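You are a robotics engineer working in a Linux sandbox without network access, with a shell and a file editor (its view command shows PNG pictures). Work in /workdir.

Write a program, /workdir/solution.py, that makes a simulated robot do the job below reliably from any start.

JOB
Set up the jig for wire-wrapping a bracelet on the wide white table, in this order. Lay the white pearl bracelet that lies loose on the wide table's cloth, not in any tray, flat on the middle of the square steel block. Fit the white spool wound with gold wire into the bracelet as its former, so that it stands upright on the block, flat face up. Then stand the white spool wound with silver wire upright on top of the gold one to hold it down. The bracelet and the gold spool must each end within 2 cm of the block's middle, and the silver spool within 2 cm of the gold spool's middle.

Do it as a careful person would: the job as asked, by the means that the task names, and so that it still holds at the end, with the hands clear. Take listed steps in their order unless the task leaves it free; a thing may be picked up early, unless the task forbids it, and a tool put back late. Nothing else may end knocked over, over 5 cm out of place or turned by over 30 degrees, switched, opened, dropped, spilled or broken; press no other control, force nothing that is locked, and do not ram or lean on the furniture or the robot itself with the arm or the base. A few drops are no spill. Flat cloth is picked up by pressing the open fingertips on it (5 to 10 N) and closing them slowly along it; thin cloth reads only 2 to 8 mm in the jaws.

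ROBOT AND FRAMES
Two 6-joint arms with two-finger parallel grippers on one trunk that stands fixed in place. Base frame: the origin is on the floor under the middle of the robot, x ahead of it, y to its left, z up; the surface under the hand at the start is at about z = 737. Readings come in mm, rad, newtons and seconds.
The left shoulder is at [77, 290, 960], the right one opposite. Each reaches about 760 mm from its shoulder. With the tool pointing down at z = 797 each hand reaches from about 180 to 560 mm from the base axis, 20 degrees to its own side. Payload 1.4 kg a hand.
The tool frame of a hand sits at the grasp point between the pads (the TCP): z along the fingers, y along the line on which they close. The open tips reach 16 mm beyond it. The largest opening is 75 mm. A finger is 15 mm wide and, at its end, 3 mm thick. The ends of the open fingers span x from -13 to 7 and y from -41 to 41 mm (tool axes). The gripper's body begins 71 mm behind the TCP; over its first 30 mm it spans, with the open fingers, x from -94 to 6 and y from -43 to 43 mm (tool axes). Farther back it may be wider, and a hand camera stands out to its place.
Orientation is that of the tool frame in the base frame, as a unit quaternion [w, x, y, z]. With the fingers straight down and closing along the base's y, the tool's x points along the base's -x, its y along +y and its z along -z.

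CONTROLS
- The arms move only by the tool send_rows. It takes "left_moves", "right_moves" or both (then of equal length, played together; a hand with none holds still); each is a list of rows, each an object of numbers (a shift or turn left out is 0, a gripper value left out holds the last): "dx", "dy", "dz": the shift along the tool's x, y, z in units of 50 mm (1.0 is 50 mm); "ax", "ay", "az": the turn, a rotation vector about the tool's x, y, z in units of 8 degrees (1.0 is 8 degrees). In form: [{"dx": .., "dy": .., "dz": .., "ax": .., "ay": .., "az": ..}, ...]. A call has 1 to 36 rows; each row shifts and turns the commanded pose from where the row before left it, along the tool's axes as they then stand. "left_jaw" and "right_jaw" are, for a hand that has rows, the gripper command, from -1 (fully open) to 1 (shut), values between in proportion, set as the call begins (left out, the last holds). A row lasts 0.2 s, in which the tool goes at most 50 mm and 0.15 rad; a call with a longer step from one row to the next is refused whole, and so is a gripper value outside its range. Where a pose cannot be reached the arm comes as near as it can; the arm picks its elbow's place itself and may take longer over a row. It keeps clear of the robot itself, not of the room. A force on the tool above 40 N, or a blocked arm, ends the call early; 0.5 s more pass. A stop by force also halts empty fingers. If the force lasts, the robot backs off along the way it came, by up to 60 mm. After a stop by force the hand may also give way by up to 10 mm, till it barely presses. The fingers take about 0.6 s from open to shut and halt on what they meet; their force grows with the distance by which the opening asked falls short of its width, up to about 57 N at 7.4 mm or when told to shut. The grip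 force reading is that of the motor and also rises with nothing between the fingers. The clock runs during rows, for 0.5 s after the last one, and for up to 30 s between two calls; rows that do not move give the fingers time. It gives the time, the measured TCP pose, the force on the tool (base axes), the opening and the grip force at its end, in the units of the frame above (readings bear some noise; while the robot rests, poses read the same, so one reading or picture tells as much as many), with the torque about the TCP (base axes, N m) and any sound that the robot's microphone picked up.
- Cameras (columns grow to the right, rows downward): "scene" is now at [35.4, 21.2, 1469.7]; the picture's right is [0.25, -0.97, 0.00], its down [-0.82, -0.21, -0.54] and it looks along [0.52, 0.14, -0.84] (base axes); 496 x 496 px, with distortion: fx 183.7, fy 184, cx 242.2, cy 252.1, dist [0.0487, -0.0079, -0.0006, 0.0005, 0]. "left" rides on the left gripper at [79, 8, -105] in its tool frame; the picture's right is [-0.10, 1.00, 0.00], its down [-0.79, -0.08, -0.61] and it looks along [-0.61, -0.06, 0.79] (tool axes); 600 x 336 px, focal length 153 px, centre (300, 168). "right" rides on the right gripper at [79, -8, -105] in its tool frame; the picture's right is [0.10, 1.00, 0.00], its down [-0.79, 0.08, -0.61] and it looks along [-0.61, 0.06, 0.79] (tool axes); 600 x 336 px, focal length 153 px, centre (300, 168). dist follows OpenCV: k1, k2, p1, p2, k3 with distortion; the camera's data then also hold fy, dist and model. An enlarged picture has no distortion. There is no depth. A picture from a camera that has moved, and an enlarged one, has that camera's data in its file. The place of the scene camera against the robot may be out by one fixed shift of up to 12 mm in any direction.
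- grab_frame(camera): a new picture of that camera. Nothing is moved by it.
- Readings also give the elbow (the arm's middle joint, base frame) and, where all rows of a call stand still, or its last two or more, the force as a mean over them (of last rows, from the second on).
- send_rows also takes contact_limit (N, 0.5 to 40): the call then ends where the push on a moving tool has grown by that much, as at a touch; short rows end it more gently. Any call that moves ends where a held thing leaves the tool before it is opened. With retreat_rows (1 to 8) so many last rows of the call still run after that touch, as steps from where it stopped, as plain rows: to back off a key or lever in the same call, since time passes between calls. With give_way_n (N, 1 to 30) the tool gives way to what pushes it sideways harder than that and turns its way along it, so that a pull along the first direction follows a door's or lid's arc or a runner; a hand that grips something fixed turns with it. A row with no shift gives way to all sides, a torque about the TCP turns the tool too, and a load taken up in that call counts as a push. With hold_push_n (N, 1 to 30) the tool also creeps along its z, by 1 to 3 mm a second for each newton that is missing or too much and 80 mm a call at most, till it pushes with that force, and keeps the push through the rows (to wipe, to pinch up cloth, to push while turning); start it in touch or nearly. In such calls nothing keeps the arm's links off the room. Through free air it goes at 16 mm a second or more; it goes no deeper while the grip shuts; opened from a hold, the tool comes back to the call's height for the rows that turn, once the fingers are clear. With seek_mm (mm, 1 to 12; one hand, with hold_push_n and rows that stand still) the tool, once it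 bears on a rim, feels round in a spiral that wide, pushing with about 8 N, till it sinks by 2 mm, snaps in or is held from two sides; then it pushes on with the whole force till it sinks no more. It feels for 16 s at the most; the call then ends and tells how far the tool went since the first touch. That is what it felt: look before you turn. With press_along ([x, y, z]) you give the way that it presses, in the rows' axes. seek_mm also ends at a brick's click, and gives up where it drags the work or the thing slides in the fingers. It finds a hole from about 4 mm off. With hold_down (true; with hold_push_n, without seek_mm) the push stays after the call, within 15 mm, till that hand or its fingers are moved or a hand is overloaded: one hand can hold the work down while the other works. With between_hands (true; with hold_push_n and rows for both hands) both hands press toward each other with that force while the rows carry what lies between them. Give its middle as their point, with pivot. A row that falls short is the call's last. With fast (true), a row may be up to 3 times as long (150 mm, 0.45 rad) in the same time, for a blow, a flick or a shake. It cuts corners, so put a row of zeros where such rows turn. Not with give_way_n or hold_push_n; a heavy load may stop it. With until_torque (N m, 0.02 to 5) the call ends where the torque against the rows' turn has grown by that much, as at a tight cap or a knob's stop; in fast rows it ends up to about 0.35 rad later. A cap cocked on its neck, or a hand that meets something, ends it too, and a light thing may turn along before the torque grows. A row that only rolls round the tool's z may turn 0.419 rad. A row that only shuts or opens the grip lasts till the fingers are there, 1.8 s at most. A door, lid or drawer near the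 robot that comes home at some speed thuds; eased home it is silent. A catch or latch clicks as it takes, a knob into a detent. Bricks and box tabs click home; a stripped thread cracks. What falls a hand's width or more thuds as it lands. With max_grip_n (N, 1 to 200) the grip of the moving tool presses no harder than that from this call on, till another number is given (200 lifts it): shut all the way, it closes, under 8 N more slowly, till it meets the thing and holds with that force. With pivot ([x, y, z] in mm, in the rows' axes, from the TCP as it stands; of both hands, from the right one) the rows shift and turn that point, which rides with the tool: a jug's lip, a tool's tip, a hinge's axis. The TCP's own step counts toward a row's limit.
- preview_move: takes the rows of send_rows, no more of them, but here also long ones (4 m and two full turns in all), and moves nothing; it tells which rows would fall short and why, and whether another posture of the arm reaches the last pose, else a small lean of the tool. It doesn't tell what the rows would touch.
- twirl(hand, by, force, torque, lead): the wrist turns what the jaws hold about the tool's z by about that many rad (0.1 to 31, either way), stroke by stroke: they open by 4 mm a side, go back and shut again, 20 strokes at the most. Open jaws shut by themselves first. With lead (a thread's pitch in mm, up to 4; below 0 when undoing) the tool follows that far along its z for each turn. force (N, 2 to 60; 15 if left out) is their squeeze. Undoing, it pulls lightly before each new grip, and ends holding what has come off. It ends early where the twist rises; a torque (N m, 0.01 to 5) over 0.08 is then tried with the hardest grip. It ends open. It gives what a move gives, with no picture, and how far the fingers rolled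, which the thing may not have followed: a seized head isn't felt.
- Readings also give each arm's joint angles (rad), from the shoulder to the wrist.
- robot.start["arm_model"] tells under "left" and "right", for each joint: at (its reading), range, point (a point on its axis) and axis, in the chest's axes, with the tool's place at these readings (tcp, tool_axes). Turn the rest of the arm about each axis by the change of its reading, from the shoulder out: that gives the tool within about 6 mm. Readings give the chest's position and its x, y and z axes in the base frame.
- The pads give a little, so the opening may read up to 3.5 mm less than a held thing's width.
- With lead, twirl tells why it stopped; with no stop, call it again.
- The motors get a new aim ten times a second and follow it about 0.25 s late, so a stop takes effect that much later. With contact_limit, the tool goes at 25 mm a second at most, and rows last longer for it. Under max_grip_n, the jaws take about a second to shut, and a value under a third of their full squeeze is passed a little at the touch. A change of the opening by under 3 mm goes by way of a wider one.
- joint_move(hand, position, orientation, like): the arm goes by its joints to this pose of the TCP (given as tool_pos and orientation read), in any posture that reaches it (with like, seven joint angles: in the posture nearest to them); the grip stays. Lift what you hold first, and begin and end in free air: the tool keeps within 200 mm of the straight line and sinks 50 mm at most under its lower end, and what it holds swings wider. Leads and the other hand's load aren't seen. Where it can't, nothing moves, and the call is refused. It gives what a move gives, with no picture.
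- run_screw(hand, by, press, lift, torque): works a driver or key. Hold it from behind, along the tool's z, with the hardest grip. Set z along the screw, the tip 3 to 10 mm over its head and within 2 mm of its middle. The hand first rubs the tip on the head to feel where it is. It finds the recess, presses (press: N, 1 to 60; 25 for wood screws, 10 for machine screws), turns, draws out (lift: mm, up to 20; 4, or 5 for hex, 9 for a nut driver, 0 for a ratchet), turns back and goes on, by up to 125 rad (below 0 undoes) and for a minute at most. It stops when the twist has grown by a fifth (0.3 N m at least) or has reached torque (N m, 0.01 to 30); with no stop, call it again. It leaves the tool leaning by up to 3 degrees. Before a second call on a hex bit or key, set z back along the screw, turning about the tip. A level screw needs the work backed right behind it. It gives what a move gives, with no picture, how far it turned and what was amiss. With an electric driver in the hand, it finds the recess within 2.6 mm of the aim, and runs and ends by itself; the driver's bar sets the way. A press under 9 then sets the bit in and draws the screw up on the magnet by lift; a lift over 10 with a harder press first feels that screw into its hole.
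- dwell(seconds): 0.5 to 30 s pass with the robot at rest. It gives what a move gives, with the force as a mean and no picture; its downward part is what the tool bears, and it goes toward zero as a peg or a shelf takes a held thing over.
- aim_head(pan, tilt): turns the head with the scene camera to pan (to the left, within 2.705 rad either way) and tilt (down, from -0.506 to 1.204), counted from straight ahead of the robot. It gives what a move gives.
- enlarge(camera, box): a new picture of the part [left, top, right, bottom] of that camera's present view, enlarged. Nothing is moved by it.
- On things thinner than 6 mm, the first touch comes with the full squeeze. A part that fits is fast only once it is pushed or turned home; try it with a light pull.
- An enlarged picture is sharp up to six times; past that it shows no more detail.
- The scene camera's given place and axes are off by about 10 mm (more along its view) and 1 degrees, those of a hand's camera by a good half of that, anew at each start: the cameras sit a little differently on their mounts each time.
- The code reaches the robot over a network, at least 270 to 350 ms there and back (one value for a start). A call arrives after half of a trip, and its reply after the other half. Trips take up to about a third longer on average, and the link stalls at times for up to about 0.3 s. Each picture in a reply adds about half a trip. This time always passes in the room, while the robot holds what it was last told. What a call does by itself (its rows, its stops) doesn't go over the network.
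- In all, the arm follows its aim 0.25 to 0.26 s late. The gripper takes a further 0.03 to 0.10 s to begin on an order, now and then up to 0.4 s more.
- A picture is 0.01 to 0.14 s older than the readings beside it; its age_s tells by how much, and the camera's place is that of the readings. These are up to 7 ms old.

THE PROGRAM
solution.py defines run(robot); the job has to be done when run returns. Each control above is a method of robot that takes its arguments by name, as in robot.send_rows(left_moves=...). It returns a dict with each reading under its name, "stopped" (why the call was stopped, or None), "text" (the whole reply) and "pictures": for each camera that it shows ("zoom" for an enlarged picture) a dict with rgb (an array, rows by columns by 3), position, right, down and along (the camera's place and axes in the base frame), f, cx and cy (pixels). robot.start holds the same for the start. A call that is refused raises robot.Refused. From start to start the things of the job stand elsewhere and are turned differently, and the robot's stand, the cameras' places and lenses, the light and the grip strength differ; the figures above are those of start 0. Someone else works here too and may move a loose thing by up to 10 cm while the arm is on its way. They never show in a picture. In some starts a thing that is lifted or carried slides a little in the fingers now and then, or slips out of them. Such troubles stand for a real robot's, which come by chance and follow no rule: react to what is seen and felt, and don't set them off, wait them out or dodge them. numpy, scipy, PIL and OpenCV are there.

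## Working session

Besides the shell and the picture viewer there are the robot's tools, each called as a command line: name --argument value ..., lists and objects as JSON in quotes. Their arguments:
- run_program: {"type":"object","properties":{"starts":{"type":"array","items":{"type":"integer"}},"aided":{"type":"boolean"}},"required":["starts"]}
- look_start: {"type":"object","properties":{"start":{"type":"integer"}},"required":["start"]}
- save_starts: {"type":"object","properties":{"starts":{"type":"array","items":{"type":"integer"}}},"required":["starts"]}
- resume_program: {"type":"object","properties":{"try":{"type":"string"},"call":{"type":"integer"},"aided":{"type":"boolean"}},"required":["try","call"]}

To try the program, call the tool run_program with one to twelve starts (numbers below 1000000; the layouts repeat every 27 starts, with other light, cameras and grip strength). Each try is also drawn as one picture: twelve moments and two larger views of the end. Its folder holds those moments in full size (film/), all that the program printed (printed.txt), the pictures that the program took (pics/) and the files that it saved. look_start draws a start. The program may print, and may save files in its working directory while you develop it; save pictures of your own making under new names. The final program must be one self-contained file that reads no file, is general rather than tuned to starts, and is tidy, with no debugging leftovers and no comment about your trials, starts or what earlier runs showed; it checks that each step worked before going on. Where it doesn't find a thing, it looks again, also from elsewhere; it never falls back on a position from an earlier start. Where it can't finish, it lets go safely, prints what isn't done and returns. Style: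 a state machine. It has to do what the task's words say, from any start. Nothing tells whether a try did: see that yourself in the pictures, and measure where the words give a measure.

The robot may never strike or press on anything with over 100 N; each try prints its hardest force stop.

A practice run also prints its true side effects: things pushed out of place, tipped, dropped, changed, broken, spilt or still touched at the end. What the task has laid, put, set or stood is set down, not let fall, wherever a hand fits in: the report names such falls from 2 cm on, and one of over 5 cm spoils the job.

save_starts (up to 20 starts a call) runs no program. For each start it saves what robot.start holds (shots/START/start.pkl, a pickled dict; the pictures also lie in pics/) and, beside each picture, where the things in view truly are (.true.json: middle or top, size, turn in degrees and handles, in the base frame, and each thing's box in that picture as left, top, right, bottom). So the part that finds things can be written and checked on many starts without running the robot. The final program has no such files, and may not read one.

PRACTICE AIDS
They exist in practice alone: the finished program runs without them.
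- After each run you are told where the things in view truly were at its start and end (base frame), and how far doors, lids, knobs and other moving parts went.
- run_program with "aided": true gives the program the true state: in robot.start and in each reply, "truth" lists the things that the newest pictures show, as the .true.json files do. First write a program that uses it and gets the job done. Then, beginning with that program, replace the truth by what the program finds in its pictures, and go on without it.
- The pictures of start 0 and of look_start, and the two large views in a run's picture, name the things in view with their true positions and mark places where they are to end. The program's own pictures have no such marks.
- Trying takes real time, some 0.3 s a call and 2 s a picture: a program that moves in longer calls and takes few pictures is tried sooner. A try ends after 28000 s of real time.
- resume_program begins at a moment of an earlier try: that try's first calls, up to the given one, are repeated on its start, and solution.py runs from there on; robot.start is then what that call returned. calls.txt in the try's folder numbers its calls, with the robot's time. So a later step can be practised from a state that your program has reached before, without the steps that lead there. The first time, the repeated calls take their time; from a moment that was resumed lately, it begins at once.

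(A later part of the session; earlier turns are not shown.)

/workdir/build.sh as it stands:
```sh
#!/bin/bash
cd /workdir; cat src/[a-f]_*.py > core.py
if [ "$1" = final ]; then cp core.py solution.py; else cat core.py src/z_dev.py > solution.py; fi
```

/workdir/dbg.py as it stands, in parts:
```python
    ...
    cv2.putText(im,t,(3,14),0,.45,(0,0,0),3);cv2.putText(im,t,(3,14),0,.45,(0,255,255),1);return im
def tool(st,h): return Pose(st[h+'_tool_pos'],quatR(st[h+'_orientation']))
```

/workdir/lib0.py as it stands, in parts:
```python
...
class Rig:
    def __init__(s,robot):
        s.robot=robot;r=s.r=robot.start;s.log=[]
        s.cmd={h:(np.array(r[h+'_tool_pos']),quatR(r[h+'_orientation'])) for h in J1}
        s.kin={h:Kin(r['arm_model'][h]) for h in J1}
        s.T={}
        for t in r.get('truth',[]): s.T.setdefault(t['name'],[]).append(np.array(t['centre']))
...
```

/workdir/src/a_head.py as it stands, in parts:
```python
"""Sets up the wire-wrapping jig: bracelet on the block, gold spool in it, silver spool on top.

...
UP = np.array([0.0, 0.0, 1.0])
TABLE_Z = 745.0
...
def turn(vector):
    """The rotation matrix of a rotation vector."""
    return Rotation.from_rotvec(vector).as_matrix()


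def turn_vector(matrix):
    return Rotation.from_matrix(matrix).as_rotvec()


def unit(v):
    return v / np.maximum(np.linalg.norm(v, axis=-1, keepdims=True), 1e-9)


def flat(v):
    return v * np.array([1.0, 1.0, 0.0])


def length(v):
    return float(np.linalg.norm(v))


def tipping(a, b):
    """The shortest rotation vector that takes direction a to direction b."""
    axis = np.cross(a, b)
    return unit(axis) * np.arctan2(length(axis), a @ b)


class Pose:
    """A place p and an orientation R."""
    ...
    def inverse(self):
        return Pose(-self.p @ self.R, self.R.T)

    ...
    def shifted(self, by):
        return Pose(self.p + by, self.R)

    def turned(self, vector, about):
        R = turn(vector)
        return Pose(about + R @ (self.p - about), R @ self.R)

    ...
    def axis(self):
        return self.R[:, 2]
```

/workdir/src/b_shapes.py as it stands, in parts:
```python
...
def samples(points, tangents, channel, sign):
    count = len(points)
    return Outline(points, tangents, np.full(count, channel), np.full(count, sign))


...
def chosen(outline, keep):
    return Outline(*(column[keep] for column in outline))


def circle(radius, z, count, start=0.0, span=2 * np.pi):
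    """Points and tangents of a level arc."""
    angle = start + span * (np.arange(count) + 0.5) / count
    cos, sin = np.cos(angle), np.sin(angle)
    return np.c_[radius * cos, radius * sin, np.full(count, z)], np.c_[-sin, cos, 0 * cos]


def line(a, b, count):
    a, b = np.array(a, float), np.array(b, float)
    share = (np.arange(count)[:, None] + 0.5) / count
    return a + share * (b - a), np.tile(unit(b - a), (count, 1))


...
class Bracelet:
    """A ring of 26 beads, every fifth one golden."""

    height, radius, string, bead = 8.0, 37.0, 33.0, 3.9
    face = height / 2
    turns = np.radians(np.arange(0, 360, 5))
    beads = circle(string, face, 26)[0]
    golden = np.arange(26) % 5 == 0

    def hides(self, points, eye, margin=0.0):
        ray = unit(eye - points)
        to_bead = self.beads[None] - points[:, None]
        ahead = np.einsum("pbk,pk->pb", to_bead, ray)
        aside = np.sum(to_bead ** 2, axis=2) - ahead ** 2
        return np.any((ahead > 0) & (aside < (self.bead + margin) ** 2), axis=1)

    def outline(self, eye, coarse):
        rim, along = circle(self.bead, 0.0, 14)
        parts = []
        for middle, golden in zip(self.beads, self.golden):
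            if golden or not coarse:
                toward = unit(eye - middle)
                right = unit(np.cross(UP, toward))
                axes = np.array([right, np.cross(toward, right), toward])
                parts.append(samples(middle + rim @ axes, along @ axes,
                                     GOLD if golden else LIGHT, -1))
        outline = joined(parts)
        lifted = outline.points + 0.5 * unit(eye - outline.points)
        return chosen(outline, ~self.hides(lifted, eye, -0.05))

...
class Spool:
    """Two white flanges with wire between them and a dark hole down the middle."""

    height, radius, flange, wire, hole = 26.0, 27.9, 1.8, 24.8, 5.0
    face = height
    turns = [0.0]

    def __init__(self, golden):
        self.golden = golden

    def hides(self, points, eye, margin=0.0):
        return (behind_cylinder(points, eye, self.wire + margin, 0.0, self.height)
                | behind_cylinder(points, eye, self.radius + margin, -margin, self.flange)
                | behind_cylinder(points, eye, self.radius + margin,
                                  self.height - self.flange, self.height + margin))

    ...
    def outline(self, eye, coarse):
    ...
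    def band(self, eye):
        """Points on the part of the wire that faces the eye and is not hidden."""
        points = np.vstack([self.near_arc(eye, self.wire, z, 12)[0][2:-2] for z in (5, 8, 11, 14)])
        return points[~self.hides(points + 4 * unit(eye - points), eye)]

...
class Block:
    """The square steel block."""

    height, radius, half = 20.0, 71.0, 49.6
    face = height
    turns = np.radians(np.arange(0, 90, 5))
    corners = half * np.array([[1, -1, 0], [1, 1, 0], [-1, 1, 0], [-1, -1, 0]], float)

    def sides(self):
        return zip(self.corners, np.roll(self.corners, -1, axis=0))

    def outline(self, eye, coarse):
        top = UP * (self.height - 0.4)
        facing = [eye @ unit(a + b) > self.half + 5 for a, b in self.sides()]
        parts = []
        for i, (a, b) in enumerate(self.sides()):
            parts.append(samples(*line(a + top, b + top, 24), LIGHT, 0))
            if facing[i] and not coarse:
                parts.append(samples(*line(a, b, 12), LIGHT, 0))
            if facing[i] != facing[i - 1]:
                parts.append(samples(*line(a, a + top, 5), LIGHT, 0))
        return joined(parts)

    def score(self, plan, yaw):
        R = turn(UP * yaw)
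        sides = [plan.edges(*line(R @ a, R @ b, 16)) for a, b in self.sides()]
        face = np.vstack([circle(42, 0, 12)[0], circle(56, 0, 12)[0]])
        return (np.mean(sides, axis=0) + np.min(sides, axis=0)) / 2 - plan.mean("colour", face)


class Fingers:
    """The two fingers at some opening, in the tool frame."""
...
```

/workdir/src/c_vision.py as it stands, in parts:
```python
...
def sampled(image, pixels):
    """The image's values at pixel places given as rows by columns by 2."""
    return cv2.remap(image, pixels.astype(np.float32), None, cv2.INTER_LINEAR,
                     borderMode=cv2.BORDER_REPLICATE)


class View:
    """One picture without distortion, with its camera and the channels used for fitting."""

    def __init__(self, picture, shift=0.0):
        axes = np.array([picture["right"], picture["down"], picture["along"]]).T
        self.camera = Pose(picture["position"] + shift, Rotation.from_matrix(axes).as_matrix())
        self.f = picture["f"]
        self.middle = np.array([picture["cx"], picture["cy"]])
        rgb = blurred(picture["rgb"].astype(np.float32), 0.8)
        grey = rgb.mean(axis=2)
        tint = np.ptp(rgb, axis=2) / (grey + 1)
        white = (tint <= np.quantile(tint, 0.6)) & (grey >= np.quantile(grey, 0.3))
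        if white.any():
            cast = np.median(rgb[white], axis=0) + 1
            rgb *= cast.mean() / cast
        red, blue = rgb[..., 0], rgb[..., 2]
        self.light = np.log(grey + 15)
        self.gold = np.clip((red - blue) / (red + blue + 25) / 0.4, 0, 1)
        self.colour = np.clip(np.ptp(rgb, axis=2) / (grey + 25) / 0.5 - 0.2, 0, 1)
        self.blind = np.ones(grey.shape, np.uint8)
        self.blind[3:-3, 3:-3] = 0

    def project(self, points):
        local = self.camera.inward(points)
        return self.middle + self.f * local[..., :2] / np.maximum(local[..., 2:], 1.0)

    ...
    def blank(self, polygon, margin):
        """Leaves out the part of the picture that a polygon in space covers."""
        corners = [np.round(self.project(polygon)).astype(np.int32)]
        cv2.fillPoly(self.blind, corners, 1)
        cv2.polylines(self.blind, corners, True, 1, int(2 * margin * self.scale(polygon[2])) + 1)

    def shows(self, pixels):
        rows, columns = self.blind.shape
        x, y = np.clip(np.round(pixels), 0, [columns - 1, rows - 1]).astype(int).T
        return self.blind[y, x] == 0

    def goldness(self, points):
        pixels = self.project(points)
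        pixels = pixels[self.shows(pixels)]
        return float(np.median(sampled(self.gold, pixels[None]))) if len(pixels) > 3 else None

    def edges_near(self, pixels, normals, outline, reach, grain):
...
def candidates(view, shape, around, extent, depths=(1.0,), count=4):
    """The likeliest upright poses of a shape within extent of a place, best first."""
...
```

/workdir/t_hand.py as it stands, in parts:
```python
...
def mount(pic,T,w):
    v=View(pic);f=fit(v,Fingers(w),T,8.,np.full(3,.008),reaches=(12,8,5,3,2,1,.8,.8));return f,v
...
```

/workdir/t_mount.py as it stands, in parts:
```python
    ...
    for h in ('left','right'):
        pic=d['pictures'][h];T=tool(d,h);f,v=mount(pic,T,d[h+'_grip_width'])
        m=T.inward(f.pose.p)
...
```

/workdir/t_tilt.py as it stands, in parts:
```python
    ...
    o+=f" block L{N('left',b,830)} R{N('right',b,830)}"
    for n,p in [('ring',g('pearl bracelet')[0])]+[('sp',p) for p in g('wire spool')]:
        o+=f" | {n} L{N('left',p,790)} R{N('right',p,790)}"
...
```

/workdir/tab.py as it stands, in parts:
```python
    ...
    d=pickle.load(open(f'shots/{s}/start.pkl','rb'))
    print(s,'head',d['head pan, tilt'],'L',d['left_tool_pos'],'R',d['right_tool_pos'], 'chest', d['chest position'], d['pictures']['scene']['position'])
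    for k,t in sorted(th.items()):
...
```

```bash
cd /workdir; python3 - <<'E'
import re
s=open('src/b_shapes.py').read()
s=s.replace("8.0, 37.0, 33.0, 3.9","8.0, 37.0, 33.0, 3.8").replace("26.0, 27.9, 1.8, 24.8, 5.0","26.0, 27.9, 2.2, 24.5, 4.6")
s=s.replace("""                parts.append(samples(middle + rim @ axes, along @ axes,
""","""                parts.append(samples(middle + (1.0 if golden else 0.9) * rim @ axes, along @ axes,
""")
s=s.replace("""        lifted = outline.points + 0.5 * unit(eye - outline.points)
        return chosen(outline, ~self.hides(lifted, eye, -0.05))""","""        lifted = outline.points + 0.5 * unit(eye - outline.points)
        return chosen(outline, ~self.hides(lifted, eye))""")
open('src/b_shapes.py','w').write(s)
s=open('src/c_vision.py').read()
s=s.replace('''    def shows(self, pixels):''','''    def blank_thing(self, shape, pose):
        rims = pose.outward(np.vstack([circle(shape.radius, z, 24)[0] for z in (0, shape.height)]))
        hull = cv2.convexHull(self.project(rims).astype(np.float32), returnPoints=False)
        self.blank(rims[hull.ravel()], 0.8)

    def shows(self, pixels):''')
s=s.replace('''    def goldness(self, points):
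        pixels = self.project(points)
        pixels = pixels[self.shows(pixels)]
        return float(np.median(sampled(self.gold, pixels[None]))) if len(pixels) > 3 else None
''','''    def wire_matches(self, spool, pose):
        """Whether the wire of a spool at this pose is in sight and of that spool's colour."""
        pixels = self.project(pose.outward(spool.band(pose.inward(self.camera.p))))
        pixels = pixels[self.shows(pixels)]
        return len(pixels) > 3 and (np.median(sampled(self.gold, pixels[None])) > 0.35) == spool.golden
''')
s=s.replace('''    def __init__(self, picture, shift=0.0):
        axes = np.array([picture["right"], picture["down"], picture["along"]]).T
        self.camera = Pose(picture["position"] + shift, Rotation.from_matrix(axes).as_matrix())
''','''    def __init__(self, picture):
        self.camera = camera_pose(picture)
''')
s=s.replace('''class View:''','''def camera_pose(picture):
    axes = np.array([picture["right"], picture["down"], picture["along"]]).T
    return Pose(picture["position"], Rotation.from_matrix(axes).as_matrix())


def box_round(picture, camera, point, radius):
    """The part of a camera's plain picture that shows a ball of this radius round a point."""
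    size = np.array(picture["rgb"].shape[1::-1], float)
    local = camera.inward(point)
    depth = max(local[2], 40.0)
    middle = np.array([picture["cx"], picture["cy"]]) + picture["f"] * local[:2] / depth
    half = size / 2 * np.clip(2 * picture["f"] * radius / depth / size[1], 1 / 6, 0.9)
    middle = np.clip(middle, half, size - half)
    return [int(round(v)) for v in np.r_[middle - half, middle + half]]


class View:''')
s+='''def find(view, shape, around, extent, up=UP, depths=(1.0,), spread=15.0, lean=0.05, count=4):
    """Clear fits of a shape that stands within extent of a place, best first."""
    fits = []
    for guess in candidates(view, shape, around, extent, depths, count):
        guess = guess.turned(tipping(UP, up), guess.p + UP * shape.face)
        found = fit(view, shape, guess, spread, lean)
        if is_clear(view, shape, found):
            fits.append(found)
    return sorted(fits, key=lambda found: -found.quality)


def is_clear(view, shape, found):
    if found.quality < shape.least_quality or found.seen < 0.3:
        return False
    return not isinstance(shape, Spool) or view.wire_matches(shape, found.pose)


'''
open('src/c_vision.py','w').write(s)
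s=open('src/b_shapes.py').read()
s=s.replace("    turns = np.radians(np.arange(0, 360, 5))\n","    turns = np.radians(np.arange(0, 360, 5))\n    least_quality = 0.2\n")
s=s.replace("    turns = [0.0]\n","    turns = [0.0]\n    least_quality = 0.25\n")
s=s.replace("    turns = np.radians(np.arange(0, 90, 5))\n","    turns = np.radians(np.arange(0, 90, 5))\n    least_quality = 0.4\n")
open('src/b_shapes.py','w').write(s)
E
cat > src/d_hand.py <<'E'
# ---------------------------------------------------------------- one arm with its hand and camera

FULL_OPENING = 75.0
WRIST = np.array([-44.0, 0.0, -166.3])   # where the last two joint axes cross, in the tool frame
WRIST_LINK = 74.0                        # from there back to the wrist's pitch axis
SHOULDER_OFFSET = 20.0                   # from the shoulder's upright axis to its pitch axis
EASY_SPAN, FULL_SPAN = 500.0, 513.0      # shoulder to wrist: planned for, and the most to be used


class Setback(Exception):
    """A step did not work out."""


def tool_axes(heading, tilt, up=UP):
    """The fingers point down, leaning by tilt toward the heading, and close along a level line."""
    return (turn(tipping(UP, up)) @ turn(UP * heading) @ turn([0, -tilt, 0])
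            @ np.diag([-1.0, 1.0, -1.0]))


def rows_between(start, end, step):
    """Equal rows, in the units of send_rows, from one commanded pose to another."""
    spin = turn_vector(start.R.T @ end.R)
    count = int(max(1, np.ceil(length(end.p - start.p) / step), np.ceil(length(spin) / 0.1)))
    rows = []
    for i in range(count):
        shift = (end.p - start.p) / count @ start.R @ turn(spin * i / count)
        values = np.r_[shift / 50, np.degrees(spin / count) / 8]
        rows.append(dict(zip(("dx", "dy", "dz", "ax", "ay", "az"), map(float, values))))
    return rows


class Hand:
    def __init__(self, robot, side):
        self.robot, self.side = robot, side
        model = robot.start["arm_model"][side]
        self.shoulder = np.add(robot.start["chest position"],
                               [*model["point"][0][:2], model["point"][1][2]])
        self.home = Pose(self.shoulder + [270, np.sign(self.shoulder[1]) * 100, 40], tool_axes(0, 0))
        self.read(robot.start)
        self.command = self.pose
        self.plain_picture = robot.start["pictures"][side]
        self.told_mount = self.pose.inverse() @ camera_pose(self.plain_picture)
        self.mount = self.told_mount
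        self.calibrated = False
        self.up = UP   # the true upright, in the frame of this arm's readings

    def read(self, reply):
        w, x, y, z = reply[self.side + "_orientation"]
        self.pose = Pose(reply[self.side + "_tool_pos"], Rotation.from_quat([x, y, z, w]).as_matrix())
        self.opening = reply[self.side + "_grip_width"]

    # reach

    def heading(self, point):
        return np.arctan2(point[1] - self.shoulder[1], point[0] - self.shoulder[0])

    def span(self, pose):
        """How far the arm must stretch from shoulder to wrist for a tool pose."""
        wrist = pose.outward(WRIST) - self.shoulder
        outward = unit(flat(wrist))
        link = unit((pose.axis @ outward) * outward + pose.axis[2] * UP)
        return length(wrist - WRIST_LINK * link - SHOULDER_OFFSET * outward)

    def drawn_in(self, pose, span=EASY_SPAN):
        """The pose, moved toward the robot as far as the arm's length asks."""
        inward = unit(flat(self.shoulder - pose.p))
        for _ in range(200):
            if self.span(pose) <= span:
                break
            pose = pose.shifted(2 * inward)
        return pose

    # motion

    def move(self, *poses, step=30.0, **options):
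        """Commands the tool through these poses and lets it come to rest."""
        rows, last = [], self.command
        for pose in poses:
            rows += rows_between(last, pose, step)
            last = pose
        rows.append({"dx": 0.0})
        for first in range(0, len(rows), 36):
            reply = self.robot.send_rows(**{self.side + "_moves": rows[first:first + 36]}, **options)
            self.read(reply)
            if reply["stopped"] or "out of reach" in reply["text"]:
                self.command = self.pose
                raise Setback(f"the {self.side} arm stopped: {reply['stopped'] or 'out of reach'}")
        self.command = last

    def set_opening(self, opening, force=200):
        jaw = float(np.clip(1 - 2 * opening / FULL_OPENING, -1, 1))
        self.move(self.command, self.command, self.command,
                  max_grip_n=force, **{self.side + "_jaw": jaw})

    def rise(self, height):
        """Goes straight up till the tool is at that height."""
        if self.pose.p[2] < height:
            raised = Pose([*self.command.p[:2], height], self.command.R)
            self.move(self.drawn_in(raised, FULL_SPAN - 3), step=15.0)

    def go_home(self):
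        if length(self.command.p - self.home.p) > 1:
            self.rise(TABLE_Z + 130)
            self.move(self.home, step=40.0)

    def steer(self, point, goal, within, tries=6):
        """Brings a point of the tool frame to a goal, by the readings.

        The joints' friction swallows small changes of the command, so the error is added to the
        command again and again. A little too low is left alone, since going up and down again
        shifts the hand sideways.
        """
        for _ in range(tries):
            error = goal - self.pose.outward(point)
            if length(flat(error)) < within and -1 - within < error[2] < 4:
                return
            if 0 < error[2] < 4:
                error = flat(error)
            self.move(self.command.shifted(error), step=5.0)

    # sight

    def look(self, point, radius, mask_fingers=True):
        """An enlarged view round a point; it also renews the tool's pose."""
        box = box_round(self.plain_picture, self.pose @ self.mount, point, radius)
        view = View(self.robot.enlarge(camera=self.side, box=box)["pictures"]["zoom"])
        self.pose = view.camera @ self.told_mount.inverse()
        view.camera = self.pose @ self.mount
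        if mask_fingers:
            for finger in Fingers(self.opening).both:
                view.blank(self.pose.outward(finger), 1.5)
        return view

    def calibrate(self):
        """Finds where the camera truly sits against the open fingers."""
        view = self.look(self.pose.outward(np.array([0.0, 0.0, 8.0])), 42.0, mask_fingers=False)
        fits = [fit(view, Fingers(self.opening), self.pose.shifted(depth * view.camera.axis),
                    10.0, np.full(3, 0.004), reaches=(10, 7, 5, 3, 2, 1, 0.8, 0.8))
                for depth in (-14, 0, 14)]
        best = max(fits, key=lambda found: found.quality)
        if best.quality > 0.55:
            self.mount = best.pose.inverse() @ view.camera
            self.calibrated = True

    def note_upright(self, pose):
        """Learns the true upright from a thing that lies level."""
        self.up = unit(self.up + pose.axis)


E
cat > src/e_job.py <<'E'
# ---------------------------------------------------------------- the job

WORK_MIDDLE = np.array([490.0, 0.0, TABLE_Z])
WORK_EXTENT = (270.0, 330.0)
HAND_DEPTHS = (0.88, 0.94, 1.0, 1.06, 1.12)
MOST_SETBACKS = 14

# How a kind of thing is held: the point of the pads that is used (tool frame), the height on the
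# thing and the possible distances from its middle at which that point goes, the opening to come
# down with, the openings that mean it is held, and the squeeze.
Grip = namedtuple("Grip", "pad height sides opening held force")
BRACELET_GRIP = Grip(np.array([2.0, 0.0, 12.5]), 4.0, (-33.0, 33.0), 30.0, (3.0, 12.0), 20)
SPOOL_GRIP = Grip(np.array([-1.0, 0.0, 6.5]), 25.0, (0.0,), FULL_OPENING, (44.0, 60.0), 20)

Stance = namedtuple("Stance", "hand tilt side")


class Thing:
    def __init__(self, name, shape, grip=None, seat=None, seat_level=0.0):
        self.name, self.shape, self.grip = name, shape, grip
        self.seat = seat              # the thing that it is to be centred on
        self.seat_level = seat_level  # height of its underside over the table once it is there
        self.level = 0.0              # that height at present
        self.seen = None              # its pose by the scene camera
        self.placed = False


class Job:
    """The state machine. Each state is a method that returns the next state."""

    def __init__(self, robot):
        self.robot = robot
        self.hands = [Hand(robot, "left"), Hand(robot, "right")]
        self.block = Thing("steel block", Block())
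        self.bracelet = Thing("bracelet", Bracelet(), BRACELET_GRIP, self.block, Block.height)
        self.gold = Thing("gold spool", Spool(True), SPOOL_GRIP, self.bracelet, Block.height)
        self.silver = Thing("silver spool", Spool(False), SPOOL_GRIP, self.gold,
                            Block.height + Spool.height)
        self.steps = [self.bracelet, self.gold, self.silver]
        self.things = [self.block] + self.steps
        self.scene_errors = []   # where hands found things, less where the scene camera put them
        self.setbacks = 0
        self.thing = None        # the thing being moved
        self.stance = None       # how it is taken
        self.spot = None         # a free place on the table, if it goes there instead of its seat
        self.target = None       # pose of what the hand is steering to, in its readings' frame
        self.in_hand = None      # pose of the held thing in the tool frame

    def run(self):
        state = self.survey
        while state:
            try:
                state = state()
            except (Setback, self.robot.Refused) as setback:
                print(f"{state.__name__}: {setback}")
                self.setbacks += 1
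                state = self.recover if self.setbacks < MOST_SETBACKS else None

    @property
    def hand(self):
        return self.stance.hand

    # ---- where things are

    def scene_error(self):
        return np.median(self.scene_errors, axis=0) if self.scene_errors else np.zeros(3)

    def where(self, thing):
        return flat(thing.seen.p + self.scene_error()) + UP * (TABLE_Z + thing.level)

    def note_sighting(self, thing, pose):
        """Takes a hand's finding over; unless the thing has moved, it tells the scene camera's error."""
        if length(flat(pose.p - self.where(thing))) < (20 if len(self.scene_errors) > 1 else 45):
            self.scene_errors.append(flat(pose.p - thing.seen.p))
        thing.seen = Pose(pose.p - self.scene_error(), pose.R)

    def scene_view(self, point, radius):
        box = box_round(self.scene_picture, camera_pose(self.scene_picture), point, radius)
        return View(self.robot.enlarge(camera="scene", box=box)["pictures"]["zoom"])

    def scene_find(self, view, thing, around, extent, level):
        return find(view, thing.shape, flat(around) + UP * (TABLE_Z + level), extent,
                    spread=(15, 15, 1), lean=0.01, count=6)

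    # ---- planning

    def grip_pose(self, stance, grip, place, swing=0.0):
        """The tool's pose for holding a thing whose underside is centred on a place."""
        R = tool_axes(stance.hand.heading(place) + swing, stance.tilt, stance.hand.up)
        return Pose(place + grip.height * stance.hand.up + stance.side * R[:, 1] - R @ grip.pad, R)

    def least_tilt(self, hand, grip, side, places):
        for tilt in np.radians(np.arange(10, 54)):
            stance = Stance(hand, tilt, side)
            if all(hand.span(self.grip_pose(stance, grip, place)) < EASY_SPAN for place in places):
                break
        return stance

    def best_stance(self, thing, source, goal, hands):
        places = [source + UP * 15, goal + UP * 25]
        stances = [self.least_tilt(hand, thing.grip, side, places)
                   for hand in hands for side in thing.grip.sides]
        return min(stances, key=lambda stance: stance.tilt + 1e-4 * length(source - stance.hand.shoulder))

    def goal(self):
        if self.spot is not None:
            return self.spot
        return flat(self.where(self.thing.seat)) + UP * (TABLE_Z + self.thing.seat_level)

    def free_spot(self):
        places = np.array([self.where(thing) for thing in self.things])
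        grid = [np.array([x, y, TABLE_Z]) for x in np.arange(places[:, 0].min(), 560, 10.0)
                for y in np.arange(-150, 151, 10.0)]

        def merit(spot):
            room = min(length(flat(spot - self.where(other))) - other.shape.radius
                       for other in self.things if other is not self.thing)
            return min(room, 85) - 0.15 * max(length(spot - hand.shoulder) for hand in self.hands)
        return max(grid, key=merit)

    # ---- states

    def survey(self):
        for hand in self.hands:
            hand.go_home()
        self.robot.aim_head(pan=0.0, tilt=1.0)
        self.scene_picture = self.robot.grab_frame(camera="scene")["pictures"]["scene"]
        view = self.scene_view(WORK_MIDDLE, 330.0)
        for thing in self.things:
            if thing.placed:
                thing.seen = Pose(self.block.seen.p, thing.seen.R)
                continue
            fits = self.scene_find(view, thing, WORK_MIDDLE, WORK_EXTENT, 0.0)
            if not fits:
                raise Setback(f"the {thing.name} is not in sight")
            thing.seen, thing.level = fits[0].pose, 0.0
        return self.choose

    def choose(self):
        self.thing = thing = next((step for step in self.steps if not step.placed), None)
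        if thing is None:
            return None
        self.spot = None
        source = self.where(thing)
        self.stance = self.best_stance(thing, source, self.goal(), self.hands)
        if self.stance.tilt > np.radians(40):
            spot = self.free_spot()
            first = self.best_stance(thing, source, spot, self.hands)
            second = self.best_stance(thing, spot, self.goal(), self.hands)
            if max(first.tilt, second.tilt) < self.stance.tilt - np.radians(4):
                self.spot, self.stance = spot, first
        return self.approach

    def approach(self):
        hand, thing = self.hand, self.thing
        place = self.where(thing)
        over = self.grip_pose(self.stance, thing.grip, place).shifted(UP * 90)
        hand.move(hand.drawn_in(over), step=40.0, **{hand.side + "_jaw": -1.0})
        if not hand.calibrated:
            hand.calibrate()
        self.target = self.search(thing, place)
        self.note_sighting(thing, self.target)
        self.stance = self.best_stance(thing, self.target.p, self.goal(), [hand])
        return self.descend

    def search(self, thing, place):
        hand = self.hand
        for extent in (45.0, 140.0):
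            view = hand.look(place + UP * thing.shape.face / 2, extent + thing.shape.radius / 2)
            if self.in_hand:
                view.blank_thing(self.thing.shape, hand.pose @ self.in_hand)
            fits = find(view, thing.shape, place, extent, hand.up, HAND_DEPTHS)
            if fits:
                return fits[0].pose
        raise Setback(f"the {hand.side} hand does not see the {thing.name}")

    def track(self, view, thing, pose, covers=()):
        found = fit(view, thing.shape, Pose(pose.p, turn(tipping(pose.axis, self.hand.up)) @ pose.R),
                    6.0, 0.03, covers)
        if not is_clear(view, thing.shape, found):
            fits = find(view, thing.shape, pose.p, 25.0, self.hand.up, (0.95, 1.0, 1.05))
            if not fits:
                raise Setback(f"the {thing.name} is no longer where it was seen")
            found = fits[0]
        self.hand.note_upright(found.pose)
        return found.pose

    def descend(self):
        hand, thing, grip = self.hand, self.thing, self.thing.grip
        pose = self.grip_pose(self.stance, grip, self.target.p)
        hand.move(hand.drawn_in(pose.shifted(UP * 70)), hand.drawn_in(pose.shifted(UP * 35), FULL_SPAN - 5),
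                  **{hand.side + "_jaw": 1 - 2 * grip.opening / FULL_OPENING})
        for height in (18.0, 8.0, 0.0):
            view = hand.look(self.target.p + UP * thing.shape.height / 2, 48.0)
            self.target = self.track(view, thing, self.target)
            pose = self.grip_pose(self.stance, grip, self.target.p)
            if height > 10:
                hand.move(hand.command.turned(turn_vector(pose.R @ hand.pose.R.T), hand.pose.p))
            hand.steer(grip.pad, pose.outward(grip.pad) + height * hand.up, 2.0, tries=4)
        return self.grasp

    def grasp(self):
        hand, thing, grip = self.hand, self.thing, self.thing.grip
        if thing is self.bracelet:
            hand.move(hand.command.shifted(-4 * UP))
        view = hand.look(self.target.p + UP * thing.shape.height / 2, 45.0)
        self.target = self.track(view, thing, self.target)
        hand.set_opening(0.0, grip.force)
        if not grip.held[0] < hand.opening < grip.held[1]:
            raise Setback(f"the fingers missed the {thing.name}")
        self.in_hand = hand.pose.inverse() @ self.target
        self.see_held(hand.look(self.target.p + UP * thing.shape.height / 2, 45.0))
        return self.carry

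    def held_pose(self):
        return self.hand.pose @ self.in_hand

    def see_held(self, view, covers=()):
        found = fit(view, self.thing.shape, self.held_pose(), 4.0, 0.08, covers)
        if not is_clear(view, self.thing.shape, found):
            raise Setback(f"the {self.thing.name} is not seen in the hand")
        self.in_hand = self.hand.pose.inverse() @ found.pose

    def holding_pose(self, place):
        """The tool's pose that holds the thing upright with its underside centred on a place."""
        hand, held = self.hand, self.held_pose()
        pose = hand.pose.turned(tipping(held.axis, hand.up), held.p)
        heading = np.arctan2(-pose.R[0, 1], pose.R[1, 1])
        return pose.turned(hand.up * (hand.heading(place) - heading), held.p).shifted(place - held.p)

    def carry(self):
        hand, thing = self.hand, self.thing
        table = self.target.p[2] - thing.level
        tallest = max(other.level + other.shape.height for other in self.things if other is not thing)
        height = table + tallest + 22
        lifted = hand.command.shifted(UP * (height + 8 - self.held_pose().p[2]))
        hand.move(hand.drawn_in(lifted, FULL_SPAN - 3), step=12.0)
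        self.see_held(hand.look(self.held_pose().p, 50.0))
        goal = flat(self.goal()) + UP * (table + (thing.seat_level if self.spot is None else 0))
        over = flat(goal) + UP * max(height, goal[2] + 35)
        hand.move(hand.drawn_in(self.holding_pose(over), FULL_SPAN - 5), step=20.0)
        self.see_held(hand.look(self.held_pose().p, 50.0))
        if self.spot is not None:
            self.target = Pose(goal)
            return self.set_down
        seat = thing.seat
        self.target = self.search(seat, flat(goal) + UP * (table + seat.level))
        self.note_sighting(seat, self.target)
        return self.align

    def seat_point(self):
        return self.target.p + self.hand.up * (self.thing.seat_level - self.thing.seat.level)

    def see_both(self):
        """Renews the poses of the held thing and its seat from one picture."""
        thing, seat = self.thing, self.thing.seat
        middle = (self.held_pose().p + self.target.p) / 2 + UP * thing.shape.height / 3
        gap = length(self.held_pose().p - self.target.p)
        view = self.hand.look(middle, seat.shape.radius + gap / 2 + 3)
        self.see_held(view, [(seat.shape, self.target)] if seat is self.bracelet else [])
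        view.blank_thing(thing.shape, self.held_pose())
        self.target = self.track(view, seat, self.target)

    def offset(self):
        """From the seat to the held thing's underside: sideways as a vector, and the height."""
        offset = self.held_pose().p - self.seat_point()
        height = offset @ self.hand.up
        return offset - height * self.hand.up, height

    def align(self):
        hand, thing = self.hand, self.thing
        tight = thing is self.gold
        over = self.seat_point() + 25 * hand.up
        hand.move(hand.command.shifted(flat(over - self.held_pose().p)), step=15.0)
        for height in (22.0, 15.0, 11.0, 9.0, 9.0, 9.0, 9.0, 9.0) if tight else (20.0, 10.0, 6.0):
            self.see_both()
            aside, above = self.offset()
            if tight and above < 10.5 and length(aside) < 0.7:
                break
            lean = tipping(self.held_pose().axis, hand.up)
            if length(lean) > 0.025 and height > 12:
                hand.move(hand.command.turned(lean, self.held_pose().p))
            hand.steer(self.in_hand.p, self.seat_point() + height * hand.up,
                       0.5 if tight and height < 12 else 1.5)
        return self.lower

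    def lower(self):
        hand = self.hand
        self.see_both()
        for _ in range(3):
            aside, above = self.offset()
            hand.move(hand.command.shifted(-(above + 2) * hand.up), step=3.0)
            self.see_both()
            aside, above = self.offset()
            if above < 1.5:
                break
        return self.release

    def set_down(self):
        hand = self.hand
        hand.steer(self.in_hand.p, self.target.p + 12 * UP, 3.0, tries=2)
        for _ in range(8):
            before = hand.pose.p[2]
            hand.move(hand.command.shifted(-4 * UP), step=3.0)
            if before - hand.pose.p[2] < 1.0:
                break
        return self.release

    def release(self):
        hand, thing = self.hand, self.thing
        pose = self.held_pose()
        hand.set_opening(thing.grip.opening)
        self.in_hand = None
        hand.look(pose.p + UP * thing.shape.height / 2, 45.0)
        hand.rise(hand.pose.p[2] + 45)
        view = hand.look(pose.p, 60.0)
        thing.seen = Pose(pose.p - self.scene_error(), pose.R)
        if self.spot is None:
            thing.placed, thing.level = True, thing.seat_level
        return self.survey

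    def recover(self):
        return None


def run(robot):
    Job(robot).run()
E
cat > src/z_dev.py <<'E'


# ================= development recorder
import pickle as _pickle, traceback as _tb
np.set_printoptions(precision=1, suppress=True, linewidth=200)
_LOG, _TXT = [], []
def _say(*a): _TXT.append(' '.join(str(x) for x in a))
class _Rec:
    def __init__(s, r): s._r = r; s.start = r.start; s.Refused = r.Refused; s.n = 0
    def __getattr__(s, name):
        f = getattr(s._r, name)
        def call(**k):
            r = f(**k); s.n += 1; _LOG.append(dict(n=s.n, call=name, args=k, r=r, fits=[]))
            return r
        return call
_move = Hand.move
def _m(self, *p, **k):
    b = self.pose.p
    try: _move(self, *p, **k)
    finally:
        r = _LOG[-1]['r']
        _say(f"   {_LOG[-1]['n']} mv {self.side[0]} t{r['t']} p", self.pose.p, 'd', self.pose.p - b, 'lag', self.pose.p - self.command.p, 'F', r[self.side + '_force'], 'w', self.opening, r[self.side + '_gripper_force'], f'span {self.span(self.command):.0f}', r['stopped'] or '', [l for l in r['text'].split('\n') if 'sound' in l or 'hear' in l] or '')
Hand.move = _m
_fit = fit
def fit(view, shape, guess, *a, **k):
    f = _fit(view, shape, guess, *a, **k)
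    e = [e for e in _LOG if e['call'] == 'enlarge'][-1]
    e['cam'] = (view.camera.p, view.camera.R)
    e['fits'].append((type(shape).__name__, getattr(shape, 'golden', None) is True, f.pose.p, f.pose.R, f.quality, f.seen, guess.p, guess.R))
    return f
def _wrap(name, after=None):
    g = getattr(Job, name)
    def w(self, *a, **k):
        if not after: _say('==', name, self.thing.name if self.thing else '')
        r = g(self, *a, **k)
        if after: after(self, r, *a)
        return r
    w.__name__ = name; setattr(Job, name, w)
def _lean(a, b): return np.degrees(tipping(a, b))[:2]
def _q():
    e = [e for e in _LOG if e['call'] == 'enlarge'][-1]
    return f"{e['n']} " + ' '.join(f'{f[0][:2]}{f[4]:.2f}/{f[5]:.1f}' for f in e['fits'][-5:])
for _n in 'survey approach descend grasp carry align lower set_down release recover check inspect finish give_up'.split():
    if hasattr(Job, _n): _wrap(_n)
_wrap('choose', lambda s, r: s.thing and _say('choose', s.thing.name, s.hand.side, round(np.degrees(s.stance.tilt)), s.stance.side, 'spot', s.spot, [s.where(t)[:2] for t in s.things], s.scene_error()))
_wrap('search', lambda s, r, t, p, *a: _say('  search', t.name, r.p, 'off', r.p - p, _q(), 'mount', s.hand.mount.p - s.hand.told_mount.p))
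_wrap('track', lambda s, r, v, t, p, *a: _say('  track', t.name, r.p, 'd', r.p - p.p, 'lean', _lean(UP, r.axis), _q()))
_wrap('see_held', lambda s, r, *a: _say('  held', s.in_hand.p, 'lean', _lean(s.hand.up, s.held_pose().axis), _q()))
_wrap('see_both', lambda s, r, *a: _say('  OFFSET', s.offset()[0][:2], round(s.offset()[1], 1)))
_print = print
def print(*a):
    _say('!!', *a); _print(*a)
def run(robot):
    try: Job(_Rec(robot)).run()
    except Exception: print(_tb.format_exc())
    open('trace.txt', 'w').write('\n'.join(_TXT) + '\n')
    for e in _LOG:
        for p in e['r'].get('pictures', {}).values(): p['rgb'] = cv2.imencode('.png', p['rgb'])[1]
    _pickle.dump(_LOG, open('log.pkl', 'wb'))
E
./build.sh; python3 -c "import solution"
```

```text
(no output)
```

run_program --starts '[3]'

```text
start 3: the program ran to its end; ended at 42 s after 28 calls; force stops 0; side effects: pearl bracelet was let fall 4 cm into its place; picture: runs/007_start3/film.png
truly, at the start (base frame, mm): pearl bracelet middle [452.0, -118.0, 749.0], turned -126.0 degrees; steel bench block middle [586.0, 6.0, 755.0], turned 176.0 degrees; wire spool middle [461.0, 125.0, 758.0], turned 70.0 degrees; wire spool middle [411.0, 6.0, 758.0], turned -142.0 degrees; silicone mat middle [450.0, -360.0, 746.0], turned -1.0 degrees; gingham napkin middle [450.0, -360.0, 745.0], its own corners [[324.0, -507.0, 745.0], [569.0, -513.0, 745.0], [576.0, -213.0, 745.0], [331.0, -207.0, 745.0]], 100% lying open; silicone mat middle [460.0, 361.0, 746.0], turned 7.0 degrees; lemon napkin middle [460.0, 361.0, 745.0], its own corners [[334.0, 214.0, 745.0], [579.0, 208.0, 745.0], [586.0, 508.0, 745.0], [341.0, 514.0, 745.0]], 100% lying open; stirring stick middle [647.0,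 163.0, 746.0], turned 25.0 degrees; stirring stick middle [662.0, 170.0, 746.0], turned 25.0 degrees
truly, at the end (base frame, mm): pearl bracelet middle [547.0, 58.0, 763.0], turned -149.0 degrees; steel bench block middle [586.0, 6.0, 755.0], turned 176.0 degrees; wire spool middle [461.0, 125.0, 758.0], turned 70.0 degrees; wire spool middle [411.0, 6.0, 758.0], turned -142.0 degrees; stirring stick middle [647.0, 163.0, 746.0], turned 25.0 degrees; stirring stick middle [662.0, 170.0, 746.0], turned 25.0 degrees; bangle middle [811.0, 1.0, 762.0], turned 37.0 degrees; bangle middle [811.0, 1.0, 754.0], turned 56.0 degrees; silicone mat middle [450.0, -360.0, 746.0], turned -1.0 degrees; gingham napkin middle [450.0, -360.0, 745.0], its own corners [[324.0, -507.0, 745.0], [569.0, -513.0, 745.0], [576.0, -213.0, 745.0], [331.0, -207.0, 745.0]], 100% lying open; ribbed vase middle [839.0, 139.0, 807.0], turned 0.0 degrees; bead bracelet middle [869.0, 54.0, 754.0], turned 30.0 degrees; resin bottle cap middle [457.0, -635.0, 806.0], turned -17.0 degrees; jet lighter middle [778.0, -286.0, 799.0], turned 93.0 degrees; long china tray middle [839.0, 159.0, 756.0], turned 0.0 degrees; boxwood posy middle [834.0, 154.0, 880.0], turned 0.0 degrees
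truly, parts that move: ultraviolet torch button slides from 0 (shut) to 2 (open) mm: -0 at the start, -0 to -0 on the way, -0 at the end; jet lighter trigger slides from 0 (shut) to 2 (open) mm: -0 at the start, -0 to -0 on the way, -0 at the end
carry: the left arm stopped: stopped in row 11 (left hand): the held thing left the tool; the commanded pose is now the measured one
```

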